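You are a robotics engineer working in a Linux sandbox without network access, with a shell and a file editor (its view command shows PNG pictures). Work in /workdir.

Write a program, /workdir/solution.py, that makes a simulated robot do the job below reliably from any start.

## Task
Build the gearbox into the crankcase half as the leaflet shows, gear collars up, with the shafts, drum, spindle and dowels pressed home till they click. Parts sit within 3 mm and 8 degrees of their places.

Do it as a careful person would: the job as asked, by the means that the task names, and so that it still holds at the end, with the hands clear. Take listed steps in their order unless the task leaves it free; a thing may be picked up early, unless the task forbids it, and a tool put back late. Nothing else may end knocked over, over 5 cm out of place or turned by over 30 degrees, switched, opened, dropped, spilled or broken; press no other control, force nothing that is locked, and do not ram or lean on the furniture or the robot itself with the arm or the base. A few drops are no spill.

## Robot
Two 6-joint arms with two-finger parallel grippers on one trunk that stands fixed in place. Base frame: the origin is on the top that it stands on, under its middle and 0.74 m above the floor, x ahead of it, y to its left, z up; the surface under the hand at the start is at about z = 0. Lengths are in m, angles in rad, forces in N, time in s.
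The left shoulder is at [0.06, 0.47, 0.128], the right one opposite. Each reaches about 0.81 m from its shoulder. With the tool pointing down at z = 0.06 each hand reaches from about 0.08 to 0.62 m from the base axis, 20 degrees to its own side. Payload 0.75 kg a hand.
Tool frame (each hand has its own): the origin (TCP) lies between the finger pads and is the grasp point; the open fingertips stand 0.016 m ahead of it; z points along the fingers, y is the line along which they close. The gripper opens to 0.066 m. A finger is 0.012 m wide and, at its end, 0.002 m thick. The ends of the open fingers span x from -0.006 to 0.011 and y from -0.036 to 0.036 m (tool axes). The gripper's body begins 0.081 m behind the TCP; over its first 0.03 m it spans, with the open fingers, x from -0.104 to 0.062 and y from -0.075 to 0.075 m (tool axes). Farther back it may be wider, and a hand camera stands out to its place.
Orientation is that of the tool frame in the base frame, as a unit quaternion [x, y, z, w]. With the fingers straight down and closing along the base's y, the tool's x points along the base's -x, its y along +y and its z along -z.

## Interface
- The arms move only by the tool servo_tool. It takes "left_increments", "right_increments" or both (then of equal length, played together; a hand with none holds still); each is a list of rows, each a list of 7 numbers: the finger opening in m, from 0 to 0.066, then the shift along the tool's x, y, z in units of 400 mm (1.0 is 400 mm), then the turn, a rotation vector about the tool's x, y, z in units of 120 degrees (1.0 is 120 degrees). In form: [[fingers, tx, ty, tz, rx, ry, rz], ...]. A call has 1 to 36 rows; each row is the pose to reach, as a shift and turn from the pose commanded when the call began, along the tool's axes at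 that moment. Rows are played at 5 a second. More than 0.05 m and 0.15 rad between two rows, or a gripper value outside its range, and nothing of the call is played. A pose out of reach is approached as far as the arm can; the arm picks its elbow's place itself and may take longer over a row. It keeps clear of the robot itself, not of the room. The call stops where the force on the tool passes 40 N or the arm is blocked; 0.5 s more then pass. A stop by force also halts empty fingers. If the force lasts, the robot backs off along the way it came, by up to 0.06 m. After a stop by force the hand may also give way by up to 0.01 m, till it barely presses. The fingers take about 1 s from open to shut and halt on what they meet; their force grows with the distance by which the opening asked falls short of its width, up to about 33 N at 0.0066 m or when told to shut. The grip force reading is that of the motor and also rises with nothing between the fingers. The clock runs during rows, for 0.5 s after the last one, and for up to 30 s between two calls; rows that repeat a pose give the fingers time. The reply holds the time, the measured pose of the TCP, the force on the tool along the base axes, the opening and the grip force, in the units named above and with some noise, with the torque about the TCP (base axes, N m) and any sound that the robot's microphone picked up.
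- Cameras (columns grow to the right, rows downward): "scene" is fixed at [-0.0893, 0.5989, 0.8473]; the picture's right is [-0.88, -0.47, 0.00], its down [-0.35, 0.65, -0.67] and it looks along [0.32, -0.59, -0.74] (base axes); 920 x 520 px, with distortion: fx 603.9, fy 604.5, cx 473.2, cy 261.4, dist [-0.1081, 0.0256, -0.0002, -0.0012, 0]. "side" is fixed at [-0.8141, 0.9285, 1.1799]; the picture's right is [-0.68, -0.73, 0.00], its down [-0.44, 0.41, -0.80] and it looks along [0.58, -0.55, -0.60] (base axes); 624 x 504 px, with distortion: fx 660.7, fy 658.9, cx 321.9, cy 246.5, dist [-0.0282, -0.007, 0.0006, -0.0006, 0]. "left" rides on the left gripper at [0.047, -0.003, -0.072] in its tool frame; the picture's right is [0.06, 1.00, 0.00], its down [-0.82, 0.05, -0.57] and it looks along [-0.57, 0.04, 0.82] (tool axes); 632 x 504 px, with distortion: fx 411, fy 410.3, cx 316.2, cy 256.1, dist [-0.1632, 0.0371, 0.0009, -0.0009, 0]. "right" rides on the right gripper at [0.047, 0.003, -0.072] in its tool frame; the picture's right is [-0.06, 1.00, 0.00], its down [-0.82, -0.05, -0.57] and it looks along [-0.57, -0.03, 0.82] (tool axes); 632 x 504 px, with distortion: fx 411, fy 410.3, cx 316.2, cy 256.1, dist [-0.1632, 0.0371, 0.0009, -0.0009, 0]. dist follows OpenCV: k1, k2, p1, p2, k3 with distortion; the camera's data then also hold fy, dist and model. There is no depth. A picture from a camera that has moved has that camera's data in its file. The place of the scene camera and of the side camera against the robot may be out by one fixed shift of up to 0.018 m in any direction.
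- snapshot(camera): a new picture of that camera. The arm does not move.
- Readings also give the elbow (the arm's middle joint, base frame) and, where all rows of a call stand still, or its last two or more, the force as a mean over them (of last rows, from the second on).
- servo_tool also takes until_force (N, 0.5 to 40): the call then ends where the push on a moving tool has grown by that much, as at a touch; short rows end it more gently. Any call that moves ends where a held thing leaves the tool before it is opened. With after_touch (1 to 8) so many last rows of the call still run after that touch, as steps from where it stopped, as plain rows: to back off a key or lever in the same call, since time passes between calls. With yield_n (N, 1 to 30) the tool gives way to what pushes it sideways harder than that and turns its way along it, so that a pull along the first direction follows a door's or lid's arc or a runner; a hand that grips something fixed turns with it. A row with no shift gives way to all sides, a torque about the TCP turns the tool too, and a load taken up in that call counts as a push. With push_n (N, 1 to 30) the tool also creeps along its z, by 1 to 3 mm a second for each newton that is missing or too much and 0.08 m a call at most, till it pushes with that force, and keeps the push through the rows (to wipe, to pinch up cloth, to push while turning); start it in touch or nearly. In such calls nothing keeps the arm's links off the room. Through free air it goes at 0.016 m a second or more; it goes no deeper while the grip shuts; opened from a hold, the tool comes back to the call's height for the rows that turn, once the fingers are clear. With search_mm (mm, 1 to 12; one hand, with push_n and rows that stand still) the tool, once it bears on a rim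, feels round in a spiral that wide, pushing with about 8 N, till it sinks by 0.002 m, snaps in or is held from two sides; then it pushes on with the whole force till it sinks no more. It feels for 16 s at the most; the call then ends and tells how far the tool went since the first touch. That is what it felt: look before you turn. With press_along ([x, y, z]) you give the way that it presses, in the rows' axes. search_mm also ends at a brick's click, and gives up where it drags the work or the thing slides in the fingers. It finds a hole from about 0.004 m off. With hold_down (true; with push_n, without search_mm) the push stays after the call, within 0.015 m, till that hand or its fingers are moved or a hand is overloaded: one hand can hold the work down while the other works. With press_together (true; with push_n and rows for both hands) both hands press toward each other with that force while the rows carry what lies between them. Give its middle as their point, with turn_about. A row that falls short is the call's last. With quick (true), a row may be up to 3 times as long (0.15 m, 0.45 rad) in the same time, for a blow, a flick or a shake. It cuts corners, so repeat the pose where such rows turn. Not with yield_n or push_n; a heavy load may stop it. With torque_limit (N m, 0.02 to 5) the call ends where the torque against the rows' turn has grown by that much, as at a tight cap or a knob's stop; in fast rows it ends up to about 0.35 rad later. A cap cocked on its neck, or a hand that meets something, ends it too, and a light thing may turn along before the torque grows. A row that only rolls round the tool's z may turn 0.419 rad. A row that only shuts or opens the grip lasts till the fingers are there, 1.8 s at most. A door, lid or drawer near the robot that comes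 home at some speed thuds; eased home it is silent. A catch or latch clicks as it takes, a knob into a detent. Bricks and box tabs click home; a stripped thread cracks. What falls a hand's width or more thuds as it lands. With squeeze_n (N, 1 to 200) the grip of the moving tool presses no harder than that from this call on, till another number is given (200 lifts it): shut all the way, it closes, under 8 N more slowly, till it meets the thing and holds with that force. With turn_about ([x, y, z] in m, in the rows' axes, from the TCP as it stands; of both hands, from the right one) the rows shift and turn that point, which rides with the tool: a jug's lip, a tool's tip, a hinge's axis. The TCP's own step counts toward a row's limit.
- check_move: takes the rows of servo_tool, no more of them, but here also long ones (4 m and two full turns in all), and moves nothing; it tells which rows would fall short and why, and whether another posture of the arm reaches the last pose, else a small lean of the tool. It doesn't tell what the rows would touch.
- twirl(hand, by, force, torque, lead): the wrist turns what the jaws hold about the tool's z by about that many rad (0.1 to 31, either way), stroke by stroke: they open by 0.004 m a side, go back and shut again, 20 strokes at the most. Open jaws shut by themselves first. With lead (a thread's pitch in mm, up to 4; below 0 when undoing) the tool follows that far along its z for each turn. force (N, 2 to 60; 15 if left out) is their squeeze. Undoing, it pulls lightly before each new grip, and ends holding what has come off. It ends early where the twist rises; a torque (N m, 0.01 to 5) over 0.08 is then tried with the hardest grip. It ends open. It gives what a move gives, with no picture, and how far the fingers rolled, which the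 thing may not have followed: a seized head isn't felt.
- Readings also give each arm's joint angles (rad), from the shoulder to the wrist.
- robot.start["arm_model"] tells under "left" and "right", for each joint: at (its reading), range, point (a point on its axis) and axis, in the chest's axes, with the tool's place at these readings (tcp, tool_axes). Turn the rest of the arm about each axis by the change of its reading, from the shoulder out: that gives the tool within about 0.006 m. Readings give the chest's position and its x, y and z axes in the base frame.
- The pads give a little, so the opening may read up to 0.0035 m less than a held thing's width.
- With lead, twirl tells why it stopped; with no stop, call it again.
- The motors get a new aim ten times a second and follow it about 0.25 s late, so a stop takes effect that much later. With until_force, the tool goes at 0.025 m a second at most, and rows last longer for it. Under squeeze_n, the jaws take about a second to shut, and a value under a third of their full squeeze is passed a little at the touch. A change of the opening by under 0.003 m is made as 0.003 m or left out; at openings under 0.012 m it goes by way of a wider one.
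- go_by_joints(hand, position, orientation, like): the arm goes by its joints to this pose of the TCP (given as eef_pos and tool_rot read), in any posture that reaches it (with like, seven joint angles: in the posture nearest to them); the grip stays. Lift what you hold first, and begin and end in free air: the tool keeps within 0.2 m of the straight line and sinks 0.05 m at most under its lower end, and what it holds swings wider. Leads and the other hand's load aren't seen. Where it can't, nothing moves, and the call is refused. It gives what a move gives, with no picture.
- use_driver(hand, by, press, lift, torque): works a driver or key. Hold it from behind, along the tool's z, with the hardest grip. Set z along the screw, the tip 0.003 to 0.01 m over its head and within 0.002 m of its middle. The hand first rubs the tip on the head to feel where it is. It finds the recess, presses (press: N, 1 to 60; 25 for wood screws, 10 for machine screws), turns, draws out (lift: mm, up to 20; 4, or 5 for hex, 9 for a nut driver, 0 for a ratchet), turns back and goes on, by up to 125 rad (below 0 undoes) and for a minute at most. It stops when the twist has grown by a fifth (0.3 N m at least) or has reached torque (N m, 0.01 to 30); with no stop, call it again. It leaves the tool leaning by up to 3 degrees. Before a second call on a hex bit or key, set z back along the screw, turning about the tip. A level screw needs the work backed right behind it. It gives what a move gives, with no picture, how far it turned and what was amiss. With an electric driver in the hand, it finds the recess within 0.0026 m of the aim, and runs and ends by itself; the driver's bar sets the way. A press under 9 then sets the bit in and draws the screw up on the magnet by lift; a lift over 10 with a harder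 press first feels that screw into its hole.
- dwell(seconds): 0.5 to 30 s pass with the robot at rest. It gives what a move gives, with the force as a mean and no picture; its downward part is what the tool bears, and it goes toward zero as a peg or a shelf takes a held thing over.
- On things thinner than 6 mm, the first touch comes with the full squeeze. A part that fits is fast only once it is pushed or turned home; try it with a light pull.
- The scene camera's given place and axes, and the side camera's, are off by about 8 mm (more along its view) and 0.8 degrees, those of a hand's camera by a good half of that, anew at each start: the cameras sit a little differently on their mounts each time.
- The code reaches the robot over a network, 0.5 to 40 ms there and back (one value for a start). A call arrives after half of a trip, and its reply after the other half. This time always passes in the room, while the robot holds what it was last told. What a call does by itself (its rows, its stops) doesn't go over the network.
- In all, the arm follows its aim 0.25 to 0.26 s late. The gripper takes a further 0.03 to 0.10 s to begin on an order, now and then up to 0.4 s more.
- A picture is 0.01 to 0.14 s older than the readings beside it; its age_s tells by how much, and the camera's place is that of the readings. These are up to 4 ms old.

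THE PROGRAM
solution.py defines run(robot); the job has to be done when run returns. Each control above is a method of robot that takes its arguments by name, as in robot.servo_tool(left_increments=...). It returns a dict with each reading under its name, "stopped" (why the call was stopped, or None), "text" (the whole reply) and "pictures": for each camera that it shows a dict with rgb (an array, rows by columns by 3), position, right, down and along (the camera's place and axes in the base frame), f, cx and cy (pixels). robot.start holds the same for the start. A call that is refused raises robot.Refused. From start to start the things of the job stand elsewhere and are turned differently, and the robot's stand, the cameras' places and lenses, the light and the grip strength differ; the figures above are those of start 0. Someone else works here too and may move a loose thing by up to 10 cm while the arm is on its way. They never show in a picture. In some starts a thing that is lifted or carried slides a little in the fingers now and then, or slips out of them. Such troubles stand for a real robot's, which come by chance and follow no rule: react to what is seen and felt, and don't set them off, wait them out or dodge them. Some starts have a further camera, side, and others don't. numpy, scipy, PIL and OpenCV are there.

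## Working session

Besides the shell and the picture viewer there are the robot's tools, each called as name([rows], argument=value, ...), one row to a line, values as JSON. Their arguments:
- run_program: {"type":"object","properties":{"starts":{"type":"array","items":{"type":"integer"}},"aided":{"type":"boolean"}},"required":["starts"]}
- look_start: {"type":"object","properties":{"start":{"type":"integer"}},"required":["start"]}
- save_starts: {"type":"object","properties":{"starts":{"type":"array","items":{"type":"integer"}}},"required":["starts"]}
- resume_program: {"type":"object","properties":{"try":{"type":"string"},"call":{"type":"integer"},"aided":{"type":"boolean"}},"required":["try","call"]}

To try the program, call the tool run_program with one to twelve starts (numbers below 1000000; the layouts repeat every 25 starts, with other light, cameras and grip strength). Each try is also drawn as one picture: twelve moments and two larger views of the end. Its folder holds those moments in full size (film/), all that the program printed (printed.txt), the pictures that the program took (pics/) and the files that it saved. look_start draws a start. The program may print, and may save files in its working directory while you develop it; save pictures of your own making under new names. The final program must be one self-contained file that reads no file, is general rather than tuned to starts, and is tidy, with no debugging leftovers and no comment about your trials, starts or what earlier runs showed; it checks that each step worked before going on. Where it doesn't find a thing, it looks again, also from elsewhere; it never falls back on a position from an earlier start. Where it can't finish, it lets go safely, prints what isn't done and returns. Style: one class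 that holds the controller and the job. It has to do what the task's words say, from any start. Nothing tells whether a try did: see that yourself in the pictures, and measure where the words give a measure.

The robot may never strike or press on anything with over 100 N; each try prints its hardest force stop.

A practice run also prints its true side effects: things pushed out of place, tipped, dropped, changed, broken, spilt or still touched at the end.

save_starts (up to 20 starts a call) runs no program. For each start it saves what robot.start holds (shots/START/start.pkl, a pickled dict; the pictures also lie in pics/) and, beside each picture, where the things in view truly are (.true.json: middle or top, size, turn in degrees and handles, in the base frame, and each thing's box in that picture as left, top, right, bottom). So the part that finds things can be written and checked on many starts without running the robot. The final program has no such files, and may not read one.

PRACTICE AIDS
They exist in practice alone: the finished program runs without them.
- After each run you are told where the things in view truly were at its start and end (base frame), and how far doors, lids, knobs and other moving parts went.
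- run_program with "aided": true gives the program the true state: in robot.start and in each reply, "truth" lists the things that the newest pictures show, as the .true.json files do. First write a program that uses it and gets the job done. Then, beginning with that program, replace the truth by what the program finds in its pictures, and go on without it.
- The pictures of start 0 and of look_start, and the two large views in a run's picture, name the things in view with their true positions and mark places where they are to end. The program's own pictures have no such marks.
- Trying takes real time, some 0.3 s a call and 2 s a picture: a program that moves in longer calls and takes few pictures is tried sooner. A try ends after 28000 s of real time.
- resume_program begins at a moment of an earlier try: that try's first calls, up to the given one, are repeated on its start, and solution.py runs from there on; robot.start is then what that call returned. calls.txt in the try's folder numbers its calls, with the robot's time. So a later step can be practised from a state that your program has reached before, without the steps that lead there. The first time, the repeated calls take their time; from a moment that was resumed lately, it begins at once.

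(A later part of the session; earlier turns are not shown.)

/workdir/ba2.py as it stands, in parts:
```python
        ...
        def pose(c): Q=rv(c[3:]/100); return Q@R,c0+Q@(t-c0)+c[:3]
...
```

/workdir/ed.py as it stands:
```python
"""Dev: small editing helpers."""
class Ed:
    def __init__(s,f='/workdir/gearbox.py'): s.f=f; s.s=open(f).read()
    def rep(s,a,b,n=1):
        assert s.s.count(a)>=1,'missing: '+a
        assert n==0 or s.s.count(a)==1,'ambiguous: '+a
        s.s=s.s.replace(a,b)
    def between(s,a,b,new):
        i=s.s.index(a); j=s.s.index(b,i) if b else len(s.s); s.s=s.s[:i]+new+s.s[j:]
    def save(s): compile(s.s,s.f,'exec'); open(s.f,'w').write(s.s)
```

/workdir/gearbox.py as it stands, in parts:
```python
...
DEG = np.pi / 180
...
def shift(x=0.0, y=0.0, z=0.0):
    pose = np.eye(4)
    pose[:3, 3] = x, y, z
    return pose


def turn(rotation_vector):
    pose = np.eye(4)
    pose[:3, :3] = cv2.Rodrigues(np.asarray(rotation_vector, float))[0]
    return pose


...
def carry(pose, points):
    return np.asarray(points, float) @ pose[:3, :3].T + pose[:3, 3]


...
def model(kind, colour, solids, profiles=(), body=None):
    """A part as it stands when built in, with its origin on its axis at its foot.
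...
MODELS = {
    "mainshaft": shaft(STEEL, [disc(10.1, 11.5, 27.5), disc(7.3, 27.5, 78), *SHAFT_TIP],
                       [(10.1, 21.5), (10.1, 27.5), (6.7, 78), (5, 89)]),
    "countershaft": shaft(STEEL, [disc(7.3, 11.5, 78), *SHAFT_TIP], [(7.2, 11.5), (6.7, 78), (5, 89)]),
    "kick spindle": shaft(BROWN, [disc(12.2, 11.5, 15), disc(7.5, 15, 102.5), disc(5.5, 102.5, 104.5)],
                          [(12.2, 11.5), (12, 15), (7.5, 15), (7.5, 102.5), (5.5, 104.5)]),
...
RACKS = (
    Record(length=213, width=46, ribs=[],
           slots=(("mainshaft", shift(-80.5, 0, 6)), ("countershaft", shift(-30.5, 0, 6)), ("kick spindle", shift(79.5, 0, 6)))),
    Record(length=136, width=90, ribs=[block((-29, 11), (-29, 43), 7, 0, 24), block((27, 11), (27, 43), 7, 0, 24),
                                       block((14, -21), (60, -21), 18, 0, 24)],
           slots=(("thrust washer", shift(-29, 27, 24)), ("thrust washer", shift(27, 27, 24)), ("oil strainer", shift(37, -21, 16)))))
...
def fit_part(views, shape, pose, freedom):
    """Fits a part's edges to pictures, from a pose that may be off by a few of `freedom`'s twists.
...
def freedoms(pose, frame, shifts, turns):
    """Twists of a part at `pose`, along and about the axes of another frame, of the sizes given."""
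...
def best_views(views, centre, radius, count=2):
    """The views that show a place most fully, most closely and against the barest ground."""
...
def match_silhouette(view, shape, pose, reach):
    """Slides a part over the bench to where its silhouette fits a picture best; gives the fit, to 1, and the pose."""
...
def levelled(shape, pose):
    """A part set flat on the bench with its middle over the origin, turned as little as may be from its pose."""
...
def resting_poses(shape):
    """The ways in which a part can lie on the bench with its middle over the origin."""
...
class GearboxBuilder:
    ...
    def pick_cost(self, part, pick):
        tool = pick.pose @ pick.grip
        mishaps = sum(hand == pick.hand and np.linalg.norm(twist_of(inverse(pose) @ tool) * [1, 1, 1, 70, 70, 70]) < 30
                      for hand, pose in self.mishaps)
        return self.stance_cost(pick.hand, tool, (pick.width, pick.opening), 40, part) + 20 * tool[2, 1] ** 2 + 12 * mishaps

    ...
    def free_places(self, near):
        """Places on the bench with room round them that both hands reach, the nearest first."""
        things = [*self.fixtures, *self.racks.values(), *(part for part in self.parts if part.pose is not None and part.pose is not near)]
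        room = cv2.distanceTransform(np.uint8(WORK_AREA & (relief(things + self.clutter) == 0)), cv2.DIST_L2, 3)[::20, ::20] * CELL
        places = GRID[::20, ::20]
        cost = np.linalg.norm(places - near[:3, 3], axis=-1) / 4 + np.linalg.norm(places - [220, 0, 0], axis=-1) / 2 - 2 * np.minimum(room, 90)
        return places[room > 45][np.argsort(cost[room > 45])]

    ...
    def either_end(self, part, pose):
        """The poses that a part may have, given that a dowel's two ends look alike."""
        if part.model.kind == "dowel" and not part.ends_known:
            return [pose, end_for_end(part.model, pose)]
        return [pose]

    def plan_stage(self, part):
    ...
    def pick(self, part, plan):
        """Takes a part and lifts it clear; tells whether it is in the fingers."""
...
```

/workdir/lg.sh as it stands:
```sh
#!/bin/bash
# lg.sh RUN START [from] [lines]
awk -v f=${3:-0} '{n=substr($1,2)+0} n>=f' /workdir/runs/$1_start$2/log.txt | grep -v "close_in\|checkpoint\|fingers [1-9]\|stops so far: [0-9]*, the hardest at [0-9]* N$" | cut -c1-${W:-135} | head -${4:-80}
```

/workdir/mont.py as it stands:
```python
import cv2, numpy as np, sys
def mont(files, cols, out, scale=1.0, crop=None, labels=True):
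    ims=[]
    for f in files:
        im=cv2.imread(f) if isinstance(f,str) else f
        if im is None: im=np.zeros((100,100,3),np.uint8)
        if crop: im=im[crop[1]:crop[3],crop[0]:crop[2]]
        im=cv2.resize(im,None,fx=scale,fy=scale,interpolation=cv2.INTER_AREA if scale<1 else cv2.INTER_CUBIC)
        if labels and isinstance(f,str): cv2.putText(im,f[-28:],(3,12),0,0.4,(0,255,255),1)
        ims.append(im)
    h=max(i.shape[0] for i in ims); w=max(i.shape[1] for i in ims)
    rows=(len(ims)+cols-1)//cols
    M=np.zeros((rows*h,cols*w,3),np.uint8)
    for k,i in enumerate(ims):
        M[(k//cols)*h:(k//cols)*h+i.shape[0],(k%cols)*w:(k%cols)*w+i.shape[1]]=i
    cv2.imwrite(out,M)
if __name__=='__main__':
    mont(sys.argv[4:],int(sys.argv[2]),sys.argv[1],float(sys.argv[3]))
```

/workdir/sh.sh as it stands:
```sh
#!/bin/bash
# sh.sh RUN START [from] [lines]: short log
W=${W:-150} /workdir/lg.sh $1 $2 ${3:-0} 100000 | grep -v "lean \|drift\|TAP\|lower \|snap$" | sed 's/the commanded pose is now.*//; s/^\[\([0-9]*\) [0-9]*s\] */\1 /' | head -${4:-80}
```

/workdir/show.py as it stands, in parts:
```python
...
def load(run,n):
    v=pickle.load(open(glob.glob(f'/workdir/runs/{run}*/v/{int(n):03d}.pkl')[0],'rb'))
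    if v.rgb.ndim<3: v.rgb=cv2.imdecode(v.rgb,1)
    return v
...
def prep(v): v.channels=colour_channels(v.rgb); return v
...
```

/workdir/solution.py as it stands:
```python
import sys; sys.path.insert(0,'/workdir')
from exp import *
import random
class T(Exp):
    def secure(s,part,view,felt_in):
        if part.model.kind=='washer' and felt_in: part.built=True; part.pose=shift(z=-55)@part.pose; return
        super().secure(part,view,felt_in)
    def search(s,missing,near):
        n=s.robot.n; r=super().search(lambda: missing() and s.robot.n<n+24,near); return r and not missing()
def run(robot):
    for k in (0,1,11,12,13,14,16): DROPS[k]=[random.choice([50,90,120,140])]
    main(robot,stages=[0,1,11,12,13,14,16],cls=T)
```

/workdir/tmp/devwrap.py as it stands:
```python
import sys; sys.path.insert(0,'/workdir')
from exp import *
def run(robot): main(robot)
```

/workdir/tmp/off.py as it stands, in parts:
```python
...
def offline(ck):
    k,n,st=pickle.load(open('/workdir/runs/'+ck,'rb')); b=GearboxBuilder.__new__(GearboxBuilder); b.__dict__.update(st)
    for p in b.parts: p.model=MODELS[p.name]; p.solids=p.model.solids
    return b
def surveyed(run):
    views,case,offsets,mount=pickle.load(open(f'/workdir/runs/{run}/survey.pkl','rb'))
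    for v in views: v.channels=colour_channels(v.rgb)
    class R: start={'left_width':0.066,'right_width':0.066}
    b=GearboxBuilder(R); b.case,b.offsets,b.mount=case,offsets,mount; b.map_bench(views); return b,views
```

```bash
cd /workdir && W=170 ./sh.sh 041 109 60 400 | grep -n "drum\|strainer\|rest\|FORGET" | grep -v "look_down" | tail -42; python taps.py 040 041
```

```text
34:155 rest moved [ 0.4 -0.1  0.1] rot [-0.1  0.  -0.2] tilt 0.0 found 0.56  
41:165 FORGET mainshaft
45:171 rest moved [-1.6 -0.1  3. ] rot [0.1 0.  0.1] tilt 92.8 found 0.50  
46:173 rest moved [0.2 0.7 0.4] rot [0.1 0.  0.1] tilt 92.8 found 0.52  
53:205 rest moved [-0.6 -0.4  0.8] rot [ 0.1 -0.   0.2] tilt 0.0 found 0.74  
54:207 rest moved [ 0.  -0.   0.3] rot [0. 0. 0.] tilt 0.0 found 0.72  
60:219 FORGET thrust washer
63:223 rest moved [-0.9 -0.8  0.9] rot [-0.1  0.  -0.2] tilt 0.0 found 0.74  
64:225 rest moved [-0.2  0.1 -0.1] rot [-0.  0. -0.] tilt 0.0 found 0.73  
72:269 rest moved [-0.1 -0.1  0.9] rot [ 0.  -0.  -0.2] tilt 0.0 found 0.88  
73:271 rest moved [ 0.4 -0.1  0.6] rot [-0.   0.   0.1] tilt 0.0 found 0.87  
79:286 FORGET thrust washer
82:290 rest moved [ 0.1 -0.4  1.2] rot [ 0.1  0.  -0.5] tilt 0.0 found 0.88  
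83:292 rest moved [0.3 0.3 0.5] rot [-0.  -0.   0.2] tilt 0.0 found 0.87  
90:325 rest moved [ 3.   3.5 -0.7] rot [0.  0.  0.1] tilt 0.0 found 0.67  
91:327 rest moved [0.3 0.  1. ] rot [0.1 0.  0.1] tilt 0.0 found 0.65  
97:338 FORGET kick spindle
100:342 rest moved [ 2.3  1.5 -0.5] rot [0. 0. 0.] tilt 0.0 found 0.74  
101:344 rest moved [0.1 0.1 0.7] rot [-0.2 -0.  -0.3] tilt 0.0 found 0.67  
118:415 STAGE 14 shift drum FAILED
119:415 plan oil strainer [ 400.9 -278.1   33. ] axis [0. 0. 1.] cost 7.0 right (-3, -10) to [282.7  23.3  26.9] 0s
120:419 rest moved [-0.3  0.7  0.5] rot [ 0.  0. -0.] tilt 0.0 found 0.49  
121:421 rest moved [ 0.1 -0.   0.3] rot [-0. -0.  0.] tilt 0.0 found 0.49  
126:432 SLIPPED oil strainer width 0.0 at [ 404.2 -277.4  148.3]
127:433 FORGET oil strainer
129:435 plan oil strainer [ 400.5 -277.2   33. ] axis [0. 0. 1.] cost 7.0 right (-3, -10) to [282.7  23.3  26.9] 0s
130:437 rest moved [-0.9 -4.4  0.2] rot [ 0.  0. -0.] tilt 0.0 found 0.39  
131:439 rest moved [-2.3 -1.9  0.8] rot [ 0.  -0.  -0.1] tilt 0.0 found 0.39  
133:445 FORGET oil strainer
135:447 plan oil strainer [ 346.7 -253.9    2.5] axis [ 0.  1. -0.] cost inf 1s
136:447 FORGET oil strainer
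138:449 plan oil strainer [ 347.3 -254.2    2.5] axis [ 0.  1. -0.] cost inf 2s
139:449 FORGET oil strainer
148:466 plan oil strainer [ 346.2 -255.4    2.5] axis [ 0.  1. -0.] cost inf 2s
149:466 FORGET oil strainer
151:468 plan oil strainer [ 346.5 -255.4    2.5] axis [ 0.  1. -0.] cost inf 1s
152:468 FORGET oil strainer
155:472 plan oil strainer [ 400.6 -278.2   33. ] axis [0. 0. 1.] cost 7.1 right (178, -10) to [282.7  23.3  26.9] 0s
156:474 rest moved [ 5.1 -1.3 -0.2] rot [-0.   0.   0.1] tilt 0.0 found 0.59  
157:476 rest moved [ 2.  -0.2 -0.7] rot [-0.  -0.   0.1] tilt 0.0 found 0.48  
159:483 FORGET oil strainer
171:507 STAGE 16 oil strainer FAILED
040_start100 L3 CS3p. MS1. g0!! g0!! g0!! g0!! g0!! g0!! g0!! g0!! g0!! g0!! g0!! g0!! FAILED!! L0 [226 260s
040_start101 CS2. MS2. g1. g1. g1. FK1 FK1. g1. g1. FK1 FK1. g1. g1. W1. W2. SP1. DR1. PI1 PI1. ST1. DO1 DO1p DO1 DO2p. DO1p. L0 [999 1253s
040_start102 L5 CS1. MS2. g1. g1. g1. FK1 FK1. g1. g1. FK1 FK0!SF FAILED L89 [701 915s
040_start103 CS1. MS1. g1. g1. g0F g1. FK1. g1. g1. FK1. g1. g1. W1. W1. SP1. DR1. PI1 PI1. ST5. DO2p DO1 DO2p. DO1 DO1p. L0 [974 1202s
040_start104 L3 CS1. MS1. g0!SF g1. g1. g1. FK1. g1. g2. FK0!SF FK1. g2. g1. W0!SF L27 W0F L9 W0F L29 W0F!! L27 W0F W0F L17 W0F L35 W0F L38 W0F L3 W0F L34 W0F!! L27 W0F FAILED L0 [1211 1787s
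040_start105 CS1. MS1. g1. g1. g1. FK1. g1. g1. FK1. g1. g1. W1. W1. SP1. DR1. PI1. ST0F ST1. DO3pp DO1 DO0F DO0F DO0F DO0F DO0F DO0F DO0F DO0F DO0F DO0F FAILED L0 [939 1193s
041_start106 L9 CS0SF CS1. MS0SF MS1. FAILED L17 W0SF W1. SP0SF SP0F L3 SP0F FAILED L11 DR0SF DR1 DR1. ST0SF ST0F L7 ST0F ST0F ST0F FAILED L12 [511 753s
041_start107 CS0SF CS1. MS0SF L4 MS1 MS1p. W0SF W2. W0SF W1. SP0SF SP1p SP1!S. DR0SF DR1. ST0SF ST1. L0 [497 550s
041_start108 CS0SF CS0F CS0F CS1. MS0S! CRASH CRASH.S L0 

041_start109 L9 CS0SF CS2. MS0SF MS1. W0SF W2. W0SF W1. SP0SF SP2. FAILED L9 ST0SF ST0F ST0F ST0F L8 ST0F ST0F ST0F FAILED L11 [507 605s
```

```bash
cd /workdir && cat > tmp/t3.py <<'EOF'
from tmp.off import *
from show import load,prep
import os
def slots(b,views):
    out=[]
    for i,r in b.racks.items():
        for name,slot in RACKS[i].slots:
            shape,place=MODELS[name],r.pose@slot
            best=best_views(views,carry(place,shape.middle),35)
            place,found=fit_part(best,shape,place,freedoms(place,r.pose,(1.5,1.5,0),(0,0,0)))
            fit=max(match_silhouette(v,shape,place,1)[0] for v in best)
            if found>0.2: out.append('%s %.2f %.2f'%(name[:7],found,fit))
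    return out
for run in sys.argv[1:]:
    b,views=surveyed(run); print(run,slots(b,views))
    for f in sorted(glob.glob(f'runs/{run}/v/*.pkl')):
        v=load(run,os.path.basename(f)[:-4])
        if v.tag=='search':
            o=slots(b,[prep(v)])
            if o: print('  ',v.n,o)
EOF
python -m tmp.t3 041_start109 041_start107 > tmp/o1.txt & python -m tmp.t3 040_start104 > tmp/o2.txt; wait; cat tmp/o1.txt; head -40 tmp/o2.txt
```

```text
041_start109 ['mainsha 0.54 0.39', 'counter 0.45 0.31', 'kick sp 0.62 0.30', 'thrust  0.90 0.39', 'thrust  0.88 0.40', 'oil str 0.58 0.30']
   64 ['thrust  0.81 0.33']
   66 ['thrust  0.72 0.42']
   69 ['counter 0.69 0.37', 'kick sp 0.61 0.39']
   71 ['counter 0.62 -0.23', 'kick sp 0.50 0.15']
   105 ['mainsha 0.57 0.51', 'counter 0.30 0.42', 'kick sp 0.30 -0.46']
   167 ['kick sp 0.53 -0.22']
   169 ['kick sp 0.64 0.06']
   221 ['thrust  0.89 0.39', 'thrust  0.86 0.40', 'oil str 0.67 0.26']
   288 ['thrust  0.21 -0.10', 'thrust  0.89 0.40', 'oil str 0.62 0.23']
   340 ['kick sp 0.68 0.00']
   396 ['thrust  0.21 -0.13', 'oil str 0.81 0.39']
   405 ['oil str 0.71 0.35']
   435 ['oil str 0.64 -0.12']
   447 ['oil str 0.90 -0.10']
   449 ['thrust  0.21 -0.31', 'oil str 0.39 -0.10']
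   451 ['thrust  0.29 -0.38', 'oil str 0.46 -0.10']
   453 ['oil str 0.41 -0.05']
   455 ['oil str 0.21 -0.10']
   457 ['oil str 0.42 -0.10']
   464 ['thrust  0.22 -0.11', 'thrust  0.21 -0.13', 'oil str 0.23 0.02']
   466 ['oil str 0.40 -0.10']
   468 ['oil str 0.42 -0.10']
   470 ['oil str 0.41 -0.10']
   472 ['thrust  0.23 0.01', 'thrust  0.21 -0.01', 'oil str 0.69 -0.10']
   485 ['oil str 0.45 -0.10']
   487 ['oil str 0.32 -0.01']
   491 ['oil str 0.39 -0.08']
041_start107 ['thrust  0.85 0.40', 'thrust  0.78 0.40', 'oil str 0.53 0.33', 'mainsha 0.64 0.36', 'counter 0.77 0.25', 'kick sp 0.61 0.21']
   79 ['mainsha 0.64 0.48', 'counter 0.68 0.40']
   127 ['mainsha 0.20 -0.10']
   129 ['kick sp 0.60 0.26']
   220 ['thrust  0.88 0.41', 'thrust  0.84 0.37', 'oil str 0.57 0.21']
   280 ['thrust  0.85 0.40', 'oil str 0.57 0.24']
   322 ['kick sp 0.26 0.00']
   421 ['counter 0.23 -0.38']
   472 ['thrust  0.21 -0.00', 'oil str 0.74 0.42']
040_start104 ['mainsha 0.55 0.58', 'counter 0.77 0.19', 'kick sp 0.41 0.21', 'thrust  0.71 0.52', 'thrust  0.67 0.42', 'oil str 0.74 0.36']
   66 ['kick sp 0.75 -0.44']
   69 ['mainsha 0.51 0.09', 'counter 0.57 -0.05', 'kick sp 0.41 -0.36']
   1008 ['thrust  0.74 0.28', 'oil str 0.79 0.25']
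   1019 ['thrust  0.67 0.42', 'oil str 0.51 -0.13']
   1027 ['thrust  0.85 0.37', 'oil str 0.63 0.27']
   1029 ['thrust  0.25 -0.17', 'thrust  0.86 0.39', 'oil str 0.54 0.36']
   1031 ['oil str 0.44 0.17']
   1033 ['thrust  0.78 -0.06', 'oil str 0.76 -0.16']
   1035 ['thrust  0.86 0.41', 'oil str 0.65 -0.14']
   1037 ['thrust  0.67 0.45', 'oil str 0.58 0.16']
   1039 ['thrust  0.23 -0.02', 'thrust  0.86 0.37', 'oil str 0.48 -0.06']
   1041 ['thrust  0.30 -0.31']
   1043 ['thrust  0.35 -0.34', 'thrust  0.82 0.32', 'oil str 0.74 0.32']
   1049 ['thrust  0.86 0.38', 'oil str 0.48 0.23']
   1051 ['thrust  0.33 -0.34', 'thrust  0.79 0.38', 'oil str 0.64 0.30']
   1053 ['thrust  0.71 -0.22', 'oil str 0.70 0.40']
   1058 ['kick sp 0.57 0.29']
   1062 ['thrust  0.75 0.36']
   1068 ['kick sp 0.61 0.06']
   1075 ['kick sp 0.55 0.29']
   1080 ['kick sp 0.52 -0.37']
   1086 ['kick sp 0.52 -0.01']
   1125 ['kick sp 0.66 -0.04']
   1128 ['thrust  0.20 -0.01', 'thrust  0.87 0.40', 'oil str 0.57 0.09']
   1130 ['thrust  0.86 0.40', 'oil str 0.60 0.40']
   1132 ['thrust  0.22 -0.00']
   1134 ['oil str 0.57 -0.09']
   1136 ['thrust  0.68 0.46', 'oil str 0.62 0.20']
   1138 ['thrust  0.25 -0.02', 'thrust  0.86 0.41', 'oil str 0.53 0.17']
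   1140 ['thrust  0.83 0.41', 'oil str 0.68 0.29']
   1144 ['thrust  0.22 -0.04']
   1146 ['thrust  0.46 0.10']
   1148 ['thrust  0.81 0.33', 'oil str 0.74 -0.23']
   1150 ['kick sp 0.46 -0.25']
   1155 ['kick sp 0.52 0.37']
   1165 ['kick sp 0.56 -0.36']
   1178 ['kick sp 0.49 -0.34']
   1182 ['thrust  0.85 0.40', 'oil str 0.57 0.29']
   1186 ['kick sp 0.54 -0.12']
```

```bash
cd /workdir && cat > tmp/e2.py <<'EOF'
from ed import Ed
e=Ed()
e.rep("(0.5 + found + fit) * (found > 0.28), place","(0.5 + found + fit) * (found > 0.28 and fit > 0.05), place")
e.rep('''        self.finds = [find for find in self.finds if find is not part.find]
        self.mistakes +=''','''        self.finds = [other.find for other in self.parts if other is not part and any(find is other.find for find in self.finds)]
        self.mistakes +=''')
e.rep('''        best, rest = Record(cost=np.inf), levelled(part.model, part.pose)
        for place in self.free_places(part.pose)[:30:2]:
            for angle in np.arange(0, 360, 20)''','''        best, rest = Record(cost=np.inf), np.eye(4) if part.model.kind == "strainer" else levelled(part.model, part.pose)
        for place in self.free_places(part.pose)[:30:2]:
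            for angle in np.arange(0, 360, 20)''')
e.save()
EOF
python -m tmp.e2; cat > tmp/t2.py <<'EOF'
from tmp.off import *
b=offline('041_start106/ck16.pkl')
p=b.parts[16]
for c,ang in (((345.8,-275.8),17),((345.8,-275.8),107),((345.8,-275.8),197),((250,200),50),((500,-300),50)):
    p.pose=shift(*c)@turn(Z*ang*DEG)@resting_poses(p.model)[0]
    t=time.time(); k=b.plan_stage(p)
    print(c,ang,'%.1f'%k.cost,*([k.hand,hl(k.pose@k.grip),k.goal.pose[:3,3],hl(k.goal.pose@k.grip)] if k.cost<np.inf else []),'%.0fs'%(time.time()-t))
EOF
python -m tmp.t2
```

```text
(345.8, -275.8) 17 inf 1s
(345.8, -275.8) 107 13.0 right (-73, 50) [ 120. -140.    0.] (-50, -40) 0s
(345.8, -275.8) 197 inf 1s
(250, 200) 50 inf 1s
(500, -300) 50 inf 1s
```

```bash
cd /workdir && cat > tmp/e3.py <<'EOF'
from ed import Ed
e=Ed()
e.between('''        picks = sorted(((self.pick_cost(part, pick), pick) for pick in self.picks(part, part.pose))''','''        for place in self.free_places(part.pose)[:30:2]:
            for angle in np.arange(0, 360, 20)''','''        best, rest = Record(cost=np.inf), np.eye(4) if part.model.kind == "strainer" else levelled(part.model, part.pose)
        picks = sorted(((self.pick_cost(part, pick), pick) for pick in self.picks(part, part.pose) if (rest @ pick.grip)[2, 2] < -0.6),
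                       key=lambda option: option[0])
''')
e.save()
EOF
python -m tmp.e3; python -m tmp.t2; cp gearbox.py tmp/gearbox_v8.py; cp tmp/devwrap.py solution.py
```

```text
(345.8, -275.8) 17 inf 3s
(345.8, -275.8) 107 13.0 right (-73, 50) [ 120. -140.    0.] (-50, -40) 1s
(345.8, -275.8) 197 19.3 right (-163, -40) [ 120. -140.    0.] (130, 50) 9s
(250, 200) 50 inf 2s
(500, -300) 50 inf 0s
```

```bash
cd /workdir && cat > tmp/e4.py <<'EOF'
from ed import Ed
e=Ed()
e.rep('''        picks = sorted(((self.pick_cost(part, pick), pick) for pick in self.picks(part, part.pose) if (rest @ pick.grip)[2, 2] < -0.6),
                       key=lambda option: option[0])
''','''        picks = [pick for pose in self.either_end(part, part.pose) for pick in self.picks(part, pose) if (rest @ pick.grip)[2, 2] < -0.6]
        picks = sorted(((self.pick_cost(part, pick), pick) for pick in picks), key=lambda option: option[0])
''')
e.rep('''given that a dowel's two ends look alike."""
        if part.model.kind == "dowel" and not part.ends_known:''','''given that the two ends of a dowel and of the strainer look alike."""
        if part.model.kind == "dowel" and not part.ends_known or part.model.kind == "strainer" and pose[2, 2] < 0.7:''')
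e.save()
EOF
python -m tmp.e4; python -m tmp.t2
```

```text
(345.8, -275.8) 17 19.3 right (-163, -40) [ 120. -140.    0.] (130, 50) 7s
(345.8, -275.8) 107 13.0 right (-73, 50) [ 120. -140.    0.] (-50, -40) 1s
(345.8, -275.8) 197 19.3 right (-163, -40) [ 120. -140.    0.] (130, 50) 9s
(250, 200) 50 inf 2s
(500, -300) 50 inf 3s
```

run_program(starts=[106,107,108,109,113,115])

```text
start 106: the program ran to its end; ended at 2863 s after 1660 calls; force stops 0; side effects: none; picture: runs/042_start106/film.png
truly, at the start (base frame, m): largest countershaft gear middle [0.219, -0.204, 0.008], turned 96.0 degrees; large countershaft gear middle [0.105, -0.031, 0.008], turned 88.0 degrees; small countershaft gear middle [0.315, -0.359, 0.008], turned 63.0 degrees; smallest countershaft gear middle [0.568, -0.325, 0.007], turned 1.0 degrees; small mainshaft gear middle [0.219, 0.176, 0.008], turned -155.0 degrees; medium mainshaft gear middle [0.305, 0.198, 0.008], turned -120.0 degrees; large mainshaft gear middle [0.27, 0.315, 0.007], turned -94.0 degrees; kick pinion middle [0.194, 0.253, 0.005], turned 144.0 degrees; shift fork middle [0.163, 0.043, 0.008], turned -90.0 degrees; shift fork middle [0.084, 0.071, 0.008], turned -20.0 degrees; thrust washer middle [0.448, -0.202, 0.025], turned -90.0 degrees; thrust washer middle [0.448, -0.258, 0.025], turned -90.0 degrees; oil strainer middle [0.402, -0.266, 0.033], turned -90.0 degrees; mainshaft middle [0.43, 0.356, 0.051], turned -89.0 degrees; countershaft middle [0.431, 0.306, 0.051], turned -89.0 degrees; shift drum middle [0.421, 0.095, 0.023], turned 141.0 degrees
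truly, at the end (base frame, m): largest countershaft gear middle [0.325, -0.04, 0.048], turned -25.0 degrees; large countershaft gear middle [0.325, -0.04, 0.064], turned -2.0 degrees; small countershaft gear middle [0.325, -0.04, 0.08], turned -111.0 degrees; smallest countershaft gear middle [0.325, -0.04, 0.095], turned 82.0 degrees; small mainshaft gear middle [0.325, 0.0, 0.064], turned -26.0 degrees; medium mainshaft gear middle [0.325, 0.0, 0.08], turned -32.0 degrees; large mainshaft gear middle [0.325, 0.0, 0.095], turned 84.0 degrees; kick pinion middle [0.302, -0.078, 0.05], turned -121.0 degrees; shift fork middle [0.344, -0.011, 0.09], turned 152.0 degrees; shift fork middle [0.344, -0.029, 0.074], turned -150.0 degrees; thrust washer middle [0.325, 0.0, 0.102], turned -9.0 degrees; oil strainer middle [0.282, 0.022, 0.044], turned 91.0 degrees; mainshaft middle [0.325, 0.0, 0.073], turned 101.0 degrees; countershaft middle [0.325, -0.04, 0.073], turned 142.0 degrees; shift drum middle [0.388, -0.02, 0.068], turned 64.0 degrees; kick spindle middle [0.301, -0.078, 0.08], turned 119.0 degrees
The gearbox is built.

start 107: the program ran to its end; ended at 1987 s after 1086 calls; force stops 0; side effects: none; picture: runs/042_start107/film.png
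truly, at the start (base frame, m): largest countershaft gear middle [0.228, -0.274, 0.008], turned -101.0 degrees; large countershaft gear middle [0.328, -0.31, 0.008], turned -46.0 degrees; small countershaft gear middle [0.211, -0.154, 0.008], turned -91.0 degrees; smallest countershaft gear middle [0.349, -0.214, 0.007], turned 118.0 degrees; small mainshaft gear middle [0.349, 0.237, 0.008], turned 74.0 degrees; medium mainshaft gear middle [0.595, 0.254, 0.008], turned 15.0 degrees; large mainshaft gear middle [0.262, 0.139, 0.007], turned -82.0 degrees; kick pinion middle [0.319, 0.343, 0.005], turned -36.0 degrees; shift fork middle [0.075, 0.166, 0.008], turned 20.0 degrees; shift fork middle [0.516, -0.056, 0.008], turned 15.0 degrees; thrust washer middle [0.47, -0.249, 0.025], turned -59.0 degrees; thrust washer middle [0.498, -0.297, 0.025], turned -59.0 degrees; oil strainer middle [0.463, -0.328, 0.033], turned -59.0 degrees; mainshaft middle [0.468, 0.335, 0.051], turned -100.0 degrees; countershaft middle [0.46, 0.286, 0.051], turned -100.0 degrees; shift drum middle [0.285, 0.26, 0.015], turned 55.0 degrees
truly, at the end (base frame, m): largest countershaft gear middle [0.375, -0.04, 0.048], turned 126.0 degrees; large countershaft gear middle [0.375, -0.04, 0.064], turned 136.0 degrees; small countershaft gear middle [0.375, -0.04, 0.08], turned -94.0 degrees; smallest countershaft gear middle [0.375, -0.04, 0.095], turned -111.0 degrees; small mainshaft gear middle [0.375, 0.0, 0.064], turned -65.0 degrees; medium mainshaft gear middle [0.375, 0.0, 0.08], turned -13.0 degrees; large mainshaft gear middle [0.375, 0.0, 0.095], turned 38.0 degrees; kick pinion middle [0.351, -0.078, 0.05], turned -71.0 degrees; shift fork middle [0.394, -0.029, 0.074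], turned -152.0 degrees; shift fork middle [0.394, -0.011, 0.09], turned 151.0 degrees; thrust washer middle [0.375, 0.0, 0.102], turned -9.0 degrees; thrust washer middle [0.375, -0.04, 0.102], turned -9.0 degrees; oil strainer middle [0.332, 0.022, 0.044], turned -89.0 degrees; mainshaft middle [0.375, 0.0, 0.073], turned 139.0 degrees; countershaft middle [0.375, -0.04, 0.073], turned 150.0 degrees; shift drum middle [0.438, -0.02, 0.068], turned 56.0 degrees
The gearbox is built.

start 108: the program ran to its end; ended at 1900 s after 1056 calls; force stops 0; side effects: none; picture: runs/042_start108/film.png
truly, at the start (base frame, m): largest countershaft gear middle [0.201, -0.053, 0.008], turned -20.0 degrees; large countershaft gear middle [0.152, -0.151, 0.008], turned -160.0 degrees; small countershaft gear middle [0.178, -0.352, 0.008], turned -29.0 degrees; smallest countershaft gear middle [0.227, 0.071, 0.007], turned -176.0 degrees; small mainshaft gear middle [0.17, 0.254, 0.008], turned 75.0 degrees; medium mainshaft gear middle [0.344, 0.261, 0.008], turned 92.0 degrees; large mainshaft gear middle [0.266, 0.157, 0.007], turned -134.0 degrees; kick pinion middle [0.485, 0.222, 0.005], turned -160.0 degrees; shift fork middle [0.297, 0.354, 0.008], turned -121.0 degrees; shift fork middle [0.114, 0.076, 0.008], turned 168.0 degrees; thrust washer middle [0.474, -0.267, 0.025], turned -72.0 degrees; thrust washer middle [0.491, -0.32, 0.025], turned -72.0 degrees; oil strainer middle [0.45, -0.342, 0.033], turned -72.0 degrees; mainshaft middle [0.41, 0.348, 0.051], turned -87.0 degrees; countershaft middle [0.413, 0.299, 0.051], turned -87.0 degrees; shift drum middle [0.058, 0.28, 0.015], turned 12.0 degrees
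truly, at the end (base frame, m): largest countershaft gear middle [0.375, -0.04, 0.048], turned -92.0 degrees; large countershaft gear middle [0.375, -0.04, 0.064], turned 102.0 degrees; small countershaft gear middle [0.375, -0.04, 0.08], turned -167.0 degrees; smallest countershaft gear middle [0.375, -0.04, 0.095], turned 165.0 degrees; small mainshaft gear middle [0.375, 0.0, 0.064], turned -114.0 degrees; medium mainshaft gear middle [0.375, 0.0, 0.08], turned -87.0 degrees; large mainshaft gear middle [0.375, 0.0, 0.095], turned -23.0 degrees; kick pinion middle [0.352, -0.078, 0.05], turned -160.0 degrees; shift fork middle [0.394, -0.029, 0.074], turned -151.0 degrees; shift fork middle [0.394, -0.01, 0.09], turned 152.0 degrees; thrust washer middle [0.375, 0.0, 0.102], turned -9.0 degrees; thrust washer middle [0.375, -0.04, 0.102], turned -9.0 degrees; oil strainer middle [0.332, 0.022, 0.044], turned -89.0 degrees; mainshaft middle [0.375, 0.0, 0.073], turned 105.0 degrees; countershaft middle [0.375, -0.04, 0.073], turned 159.0 degrees; shift drum middle [0.438, -0.02, 0.068], turned 28.0 degrees
The gearbox is built.

start 109: the program ran to its end; ended at 2261 s after 1014 calls; force stops 0; side effects: none; picture: runs/042_start109/film.png
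truly, at the start (base frame, m): largest countershaft gear middle [0.288, -0.306, 0.008], turned -44.0 degrees; large countershaft gear middle [0.427, -0.411, 0.008], turned -96.0 degrees; small countershaft gear middle [0.202, -0.145, 0.008], turned -171.0 degrees; smallest countershaft gear middle [0.473, -0.079, 0.007], turned 40.0 degrees; small mainshaft gear middle [0.222, 0.051, 0.008], turned 73.0 degrees; medium mainshaft gear middle [0.097, -0.021, 0.008], turned -45.0 degrees; large mainshaft gear middle [0.291, 0.31, 0.007], turned 94.0 degrees; kick pinion middle [0.476, 0.085, 0.005], turned 120.0 degrees; shift fork middle [0.587, 0.272, 0.008], turned 63.0 degrees; shift fork middle [0.082, 0.15, 0.008], turned 168.0 degrees; thrust washer middle [0.45, -0.216, 0.025], turned -92.0 degrees; thrust washer middle [0.448, -0.272, 0.025], turned -92.0 degrees; oil strainer middle [0.401, -0.278, 0.033], turned -92.0 degrees; mainshaft middle [0.384, 0.338, 0.051], turned -79.0 degrees; countershaft middle [0.394, 0.289, 0.051], turned -79.0 degrees; shift drum middle [0.514, 0.0, 0.015], turned 178.0 degrees
truly, at the end (base frame, m): largest countershaft gear middle [0.325, -0.04, 0.048], turned 128.0 degrees; large countershaft gear middle [0.325, -0.04, 0.064], turned 86.0 degrees; small countershaft gear middle [0.325, -0.04, 0.08], turned 100.0 degrees; smallest countershaft gear middle [0.325, -0.04, 0.095], turned 59.0 degrees; small mainshaft gear middle [0.325, 0.0, 0.064], turned -162.0 degrees; medium mainshaft gear middle [0.325, 0.0, 0.08], turned 55.0 degrees; large mainshaft gear middle [0.325, 0.0, 0.095], turned -85.0 degrees; kick pinion middle [0.476, 0.085, 0.005], turned 120.0 degrees; shift fork middle [0.344, -0.029, 0.074],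 turned -151.0 degrees; shift fork middle [0.344, -0.01, 0.09], turned 151.0 degrees; thrust washer middle [0.325, 0.0, 0.102], turned -20.0 degrees; thrust washer middle [0.325, -0.04, 0.102], turned -9.0 degrees; oil strainer middle [0.401, -0.278, 0.033], turned -92.0 degrees; mainshaft middle [0.325, 0.0, 0.073], turned 96.0 degrees; countershaft middle [0.325, -0.04, 0.073], turned 149.0 degrees; shift drum middle [0.514, 0.0, 0.015], turned 178.0 degrees
Not built in: shift drum, kick pinion, oil strainer, case dowel, case dowel

start 113: the program ran to its end; ended at 2636 s after 1532 calls; force stops 0; side effects: none; picture: runs/042_start113/film.png
truly, at the start (base frame, m): largest countershaft gear middle [0.185, -0.235, 0.008], turned 178.0 degrees; large countershaft gear middle [0.576, -0.459, 0.008], turned 39.0 degrees; small countershaft gear middle [0.306, -0.288, 0.008], turned 8.0 degrees; smallest countershaft gear middle [0.238, -0.162, 0.007], turned -180.0 degrees; small mainshaft gear middle [0.174, 0.038, 0.008], turned 168.0 degrees; medium mainshaft gear middle [0.382, 0.216, 0.008], turned 48.0 degrees; large mainshaft gear middle [0.315, 0.12, 0.007], turned -160.0 degrees; kick pinion middle [0.406, 0.106, 0.005], turned 107.0 degrees; shift fork middle [0.286, 0.239, 0.008], turned 172.0 degrees; shift fork middle [0.165, 0.162, 0.008], turned 104.0 degrees; thrust washer middle [0.502, -0.304, 0.025], turned -96.0 degrees; thrust washer middle [0.496, -0.36, 0.025], turned -96.0 degrees; oil strainer middle [0.45, -0.363, 0.033], turned -96.0 degrees; mainshaft middle [0.489, 0.273, 0.051], turned -85.0 degrees; countershaft middle [0.493, 0.223, 0.051], turned -85.0 degrees; shift drum middle [0.506, -0.058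, 0.019], turned -42.0 degrees
truly, at the end (base frame, m): largest countershaft gear middle [0.375, -0.14, 0.048], turned 10.0 degrees; large countershaft gear middle [0.375, -0.14, 0.064], turned 144.0 degrees; small countershaft gear middle [0.375, -0.14, 0.08], turned -96.0 degrees; smallest countershaft gear middle [0.375, -0.14, 0.095], turned 48.0 degrees; small mainshaft gear middle [0.375, -0.1, 0.064], turned -20.0 degrees; medium mainshaft gear middle [0.375, -0.1, 0.08], turned -70.0 degrees; large mainshaft gear middle [0.375, -0.1, 0.095], turned 71.0 degrees; kick pinion middle [0.351, -0.178, 0.05], turned 111.0 degrees; shift fork middle [0.394, -0.129, 0.074], turned -152.0 degrees; shift fork middle [0.394, -0.11, 0.09], turned 150.0 degrees; thrust washer middle [0.375, -0.1, 0.102], turned 5.0 degrees; thrust washer middle [0.375, -0.14, 0.102], turned -10.0 degrees; oil strainer middle [0.332, -0.078, 0.044], turned -90.0 degrees; mainshaft middle [0.375, -0.1, 0.073], turned 163.0 degrees; countershaft middle [0.375, -0.14, 0.073], turned -169.0 degrees; shift drum middle [0.438, -0.12, 0.068], turned -24.0 degrees
The gearbox is built.

start 115: the program ran to its end; ended at 1986 s after 1080 calls; force stops 0; side effects: none; picture: runs/042_start115/film.png
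truly, at the start (base frame, m): largest countershaft gear middle [0.149, -0.251, 0.008], turned 114.0 degrees; large countershaft gear middle [0.407, -0.406, 0.008], turned 36.0 degrees; small countershaft gear middle [0.295, -0.431, 0.008], turned -76.0 degrees; smallest countershaft gear middle [0.323, -0.221, 0.007], turned 4.0 degrees; small mainshaft gear middle [0.525, 0.105, 0.008], turned 28.0 degrees; medium mainshaft gear middle [0.168, 0.013, 0.008], turned -69.0 degrees; large mainshaft gear middle [0.24, 0.305, 0.007], turned 129.0 degrees; kick pinion middle [0.688, 0.263, 0.005], turned -22.0 degrees; shift fork middle [0.404, 0.263, 0.008], turned -26.0 degrees; shift fork middle [0.618, 0.299, 0.008], turned -107.0 degrees; thrust washer middle [0.513, -0.246, 0.025], turned -112.0 degrees; thrust washer middle [0.492, -0.298, 0.025], turned -112.0 degrees; oil strainer middle [0.446, -0.288, 0.033], turned -112.0 degrees; mainshaft middle [0.477, 0.345, 0.051], turned -84.0 degrees; countershaft middle [0.482, 0.295, 0.051], turned -84.0 degrees; shift drum middle [0.317, 0.217, 0.015], turned -133.0 degrees
truly, at the end (base frame, m): largest countershaft gear middle [0.375, -0.04, 0.048], turned -42.0 degrees; large countershaft gear middle [0.375, -0.04, 0.064], turned -143.0 degrees; small countershaft gear middle [0.375, -0.04, 0.08], turned -94.0 degrees; smallest countershaft gear middle [0.375, -0.04, 0.095], turned 168.0 degrees; small mainshaft gear middle [0.375, 0.0, 0.064], turned -6.0 degrees; medium mainshaft gear middle [0.375, 0.0, 0.08], turned 24.0 degrees; large mainshaft gear middle [0.375, 0.0, 0.095], turned -110.0 degrees; kick pinion middle [0.351, -0.078, 0.05], turned 157.0 degrees; shift fork middle [0.394, -0.03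, 0.074], turned -150.0 degrees; shift fork middle [0.394, -0.01, 0.09], turned 151.0 degrees; thrust washer middle [0.375, 0.0, 0.102], turned -40.0 degrees; thrust washer middle [0.375, -0.04, 0.102], turned -29.0 degrees; oil strainer middle [0.332, 0.022, 0.044], turned -90.0 degrees; mainshaft middle [0.375, 0.0, 0.073], turned 146.0 degrees; countershaft middle [0.375, -0.04, 0.073], turned 153.0 degrees; shift drum middle [0.438, -0.02, 0.068], turned 61.0 degrees
The gearbox is built.
```

```bash
cd /workdir; python taps.py 042
```

```text
042_start106 L3 CS1. MS4p. g1. g1. g1. FK1 FK1 FK2. g1. g1. FK1. g1. g1. W1. W1. SP5. DR1 DR1. PI1. ST5. DO1 DO1p DO1 DO7 DO5 DO10 DO5p. DO1 DO1ppp DO1 DO2p. L0 [1658 1983s
042_start107 CS1. MS1p. g1. g1. g1. FK1 FK1 FK1. g1. g0F g1. FK1. g1. g1. W1. W1. SP2. DR1. PI1 PI1. ST2. DO1 DO1p DO1 DO1p. DO1 DO1pp DO1 DO1p. L0 [1084 1401s
042_start108 CS1. MS2p. g0!SF g0!SF g1. g1. g1. FK1. g1. g1. FK1. g1. g1. W1. W2. SP1. DR1. PI1 PI0!SF PI1. ST2. DO1 DO1p DO1 DO1p. DO8p. L0 [1054 1382s
042_start109 L65 CS1. MS2. g1. g1. g1. FK1 FK1. g1. g1. FK1. g1. g1. W1. W1. SP1. DR0F FAILED L85 [1012 1451s
042_start113 L4 CS1. MS1. g1. g1. g1. FK1 FK1. g1. g1. FK1. g1. g1. W1. W1. SP7. DR1 DR12!SF DR13 DR1. PI1. ST1. DO9p DO1 DO4p DO1 DO1p. DO2p. L0 [1530 1884s
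042_start115 CS1. MS1. g1. g0F g1. g1. FK1. g1. g1. FK1. g1. g1. W1. W1. SP1. DR1. PI1 PI1. ST1. DO2p DO1 DO0F DO1p. DO0F DO1 DO4ppp DO1 DO2p. L0 [1078 1441s
```

View /workdir/runs/042_start106/film.png

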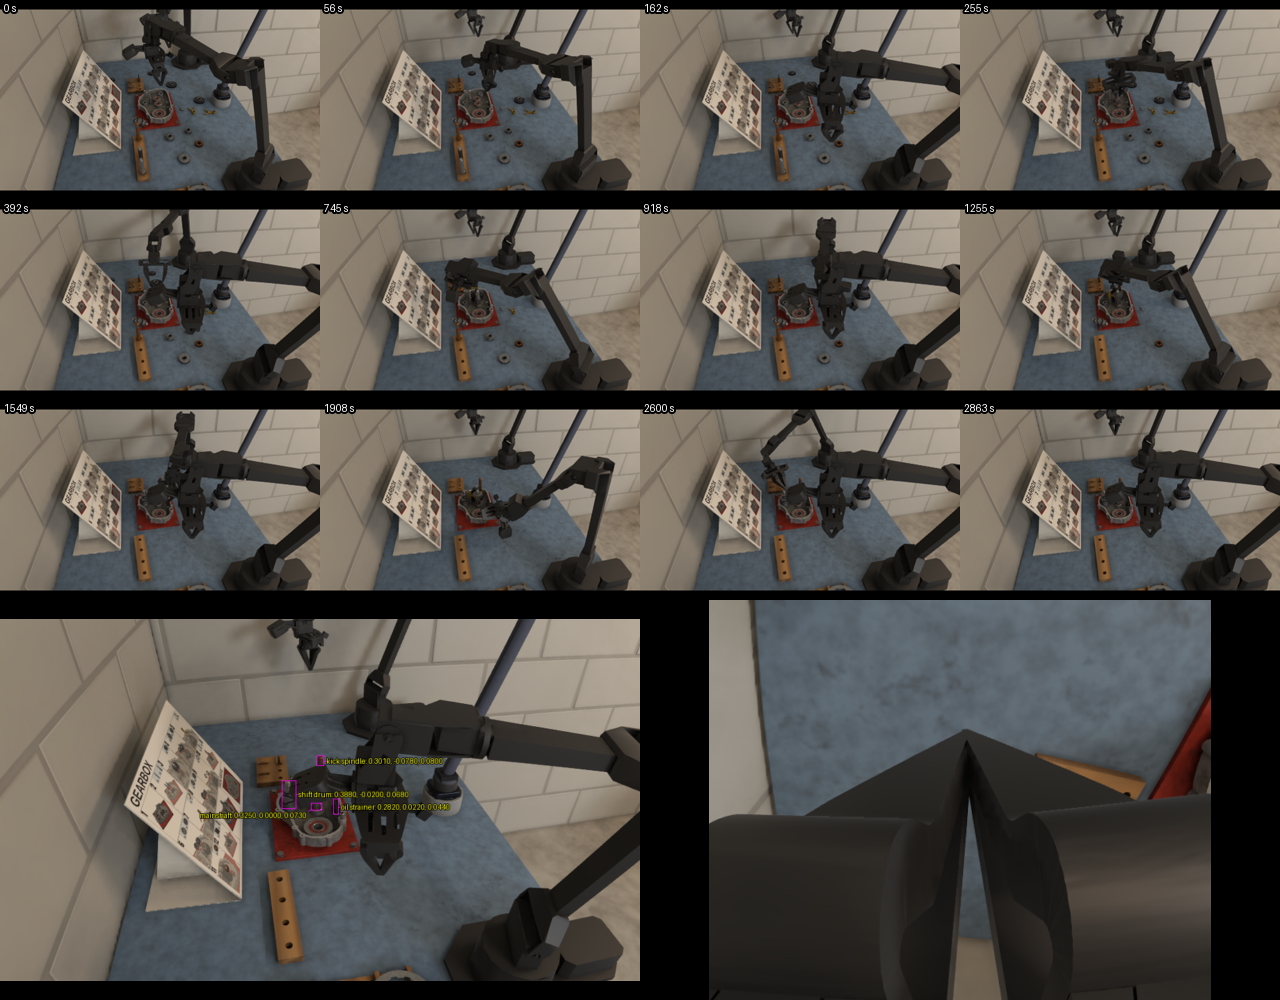

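```bash
cd /workdir && W=150 ./sh.sh 042 109 60 1000 | grep "look_down [45][0-9][0-9].0 -\?[0-9][0-9]\?.0\|drum \[" | cut -c1-110 | head -20; W=150 ./sh.sh 042 109 780 1000 | grep -A8 "plan shift drum"
```

```text
73 look_down 478.0 88.0 250 left missing ['shift drum', 'kick pinion']
126 look_down 460.0 -110.0 290 right missing ['shift drum']
141 look_down 568.0 320.0 290 left missing ['shift drum']
154 look_down 424.0 38.0 290 right missing ['shift drum']
186 look_down 430.0 60.0 220 left missing ['shift drum']
191 look_down 448.0 -98.0 220 right missing ['shift drum']
227 look_down 492.0 86.0 220 left missing ['shift drum']
796 plan shift drum [295.  492.9  14.9] axis [ 0. -1.  0.] cost 12.6 left (90, 35) to [388.2 -18.7  28.5] 27s
835 look_down 500.0 -18.0 250 right missing ['shift drum']
861 look_down 540.0 490.0 290 left missing ['shift drum']
881 look_down 482.0 54.0 290 left missing ['shift drum']
938 look_down 442.0 32.0 220 left missing ['shift drum']
948 look_down 458.0 -140.0 220 right missing ['shift drum']
958 look_down 468.0 -48.0 220 right missing ['shift drum']
984 look_down 500.0 70.0 220 left missing ['shift drum']
994 look_down 550.0 -220.0 220 right missing ['shift drum']
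796 plan shift drum [295.  492.9  14.9] axis [ 0. -1.  0.] cost 12.6 left (90, 35) to [388.2 -18.7  28.5] 27s
798 rest moved [ 1.3 -0.2  0.6] rot [-0. -0. -0.] tilt 90.0 found 0.41  
800 rest moved [ 0.7 -1.2 -1.1] rot [ 0.1 -0.   0.1] tilt 90.0 found 0.27  
806 fingers 0 -> 11.1 tool moved [-0.9 -0.2 -0.1]
808 FORGET shift drum
810 look_down 296.0 474.0 250 left missing ['shift drum']
812 look_down 388.0 446.0 250 left missing ['shift drum']
814 look_down 230.0 398.0 250 left missing ['shift drum']
816 look_down 682.0 492.0 250 left missing ['shift drum']
```

```bash
cd /workdir && python show.py 042_start109 73 154 835 881 958 798
```

```text
(no output)
```

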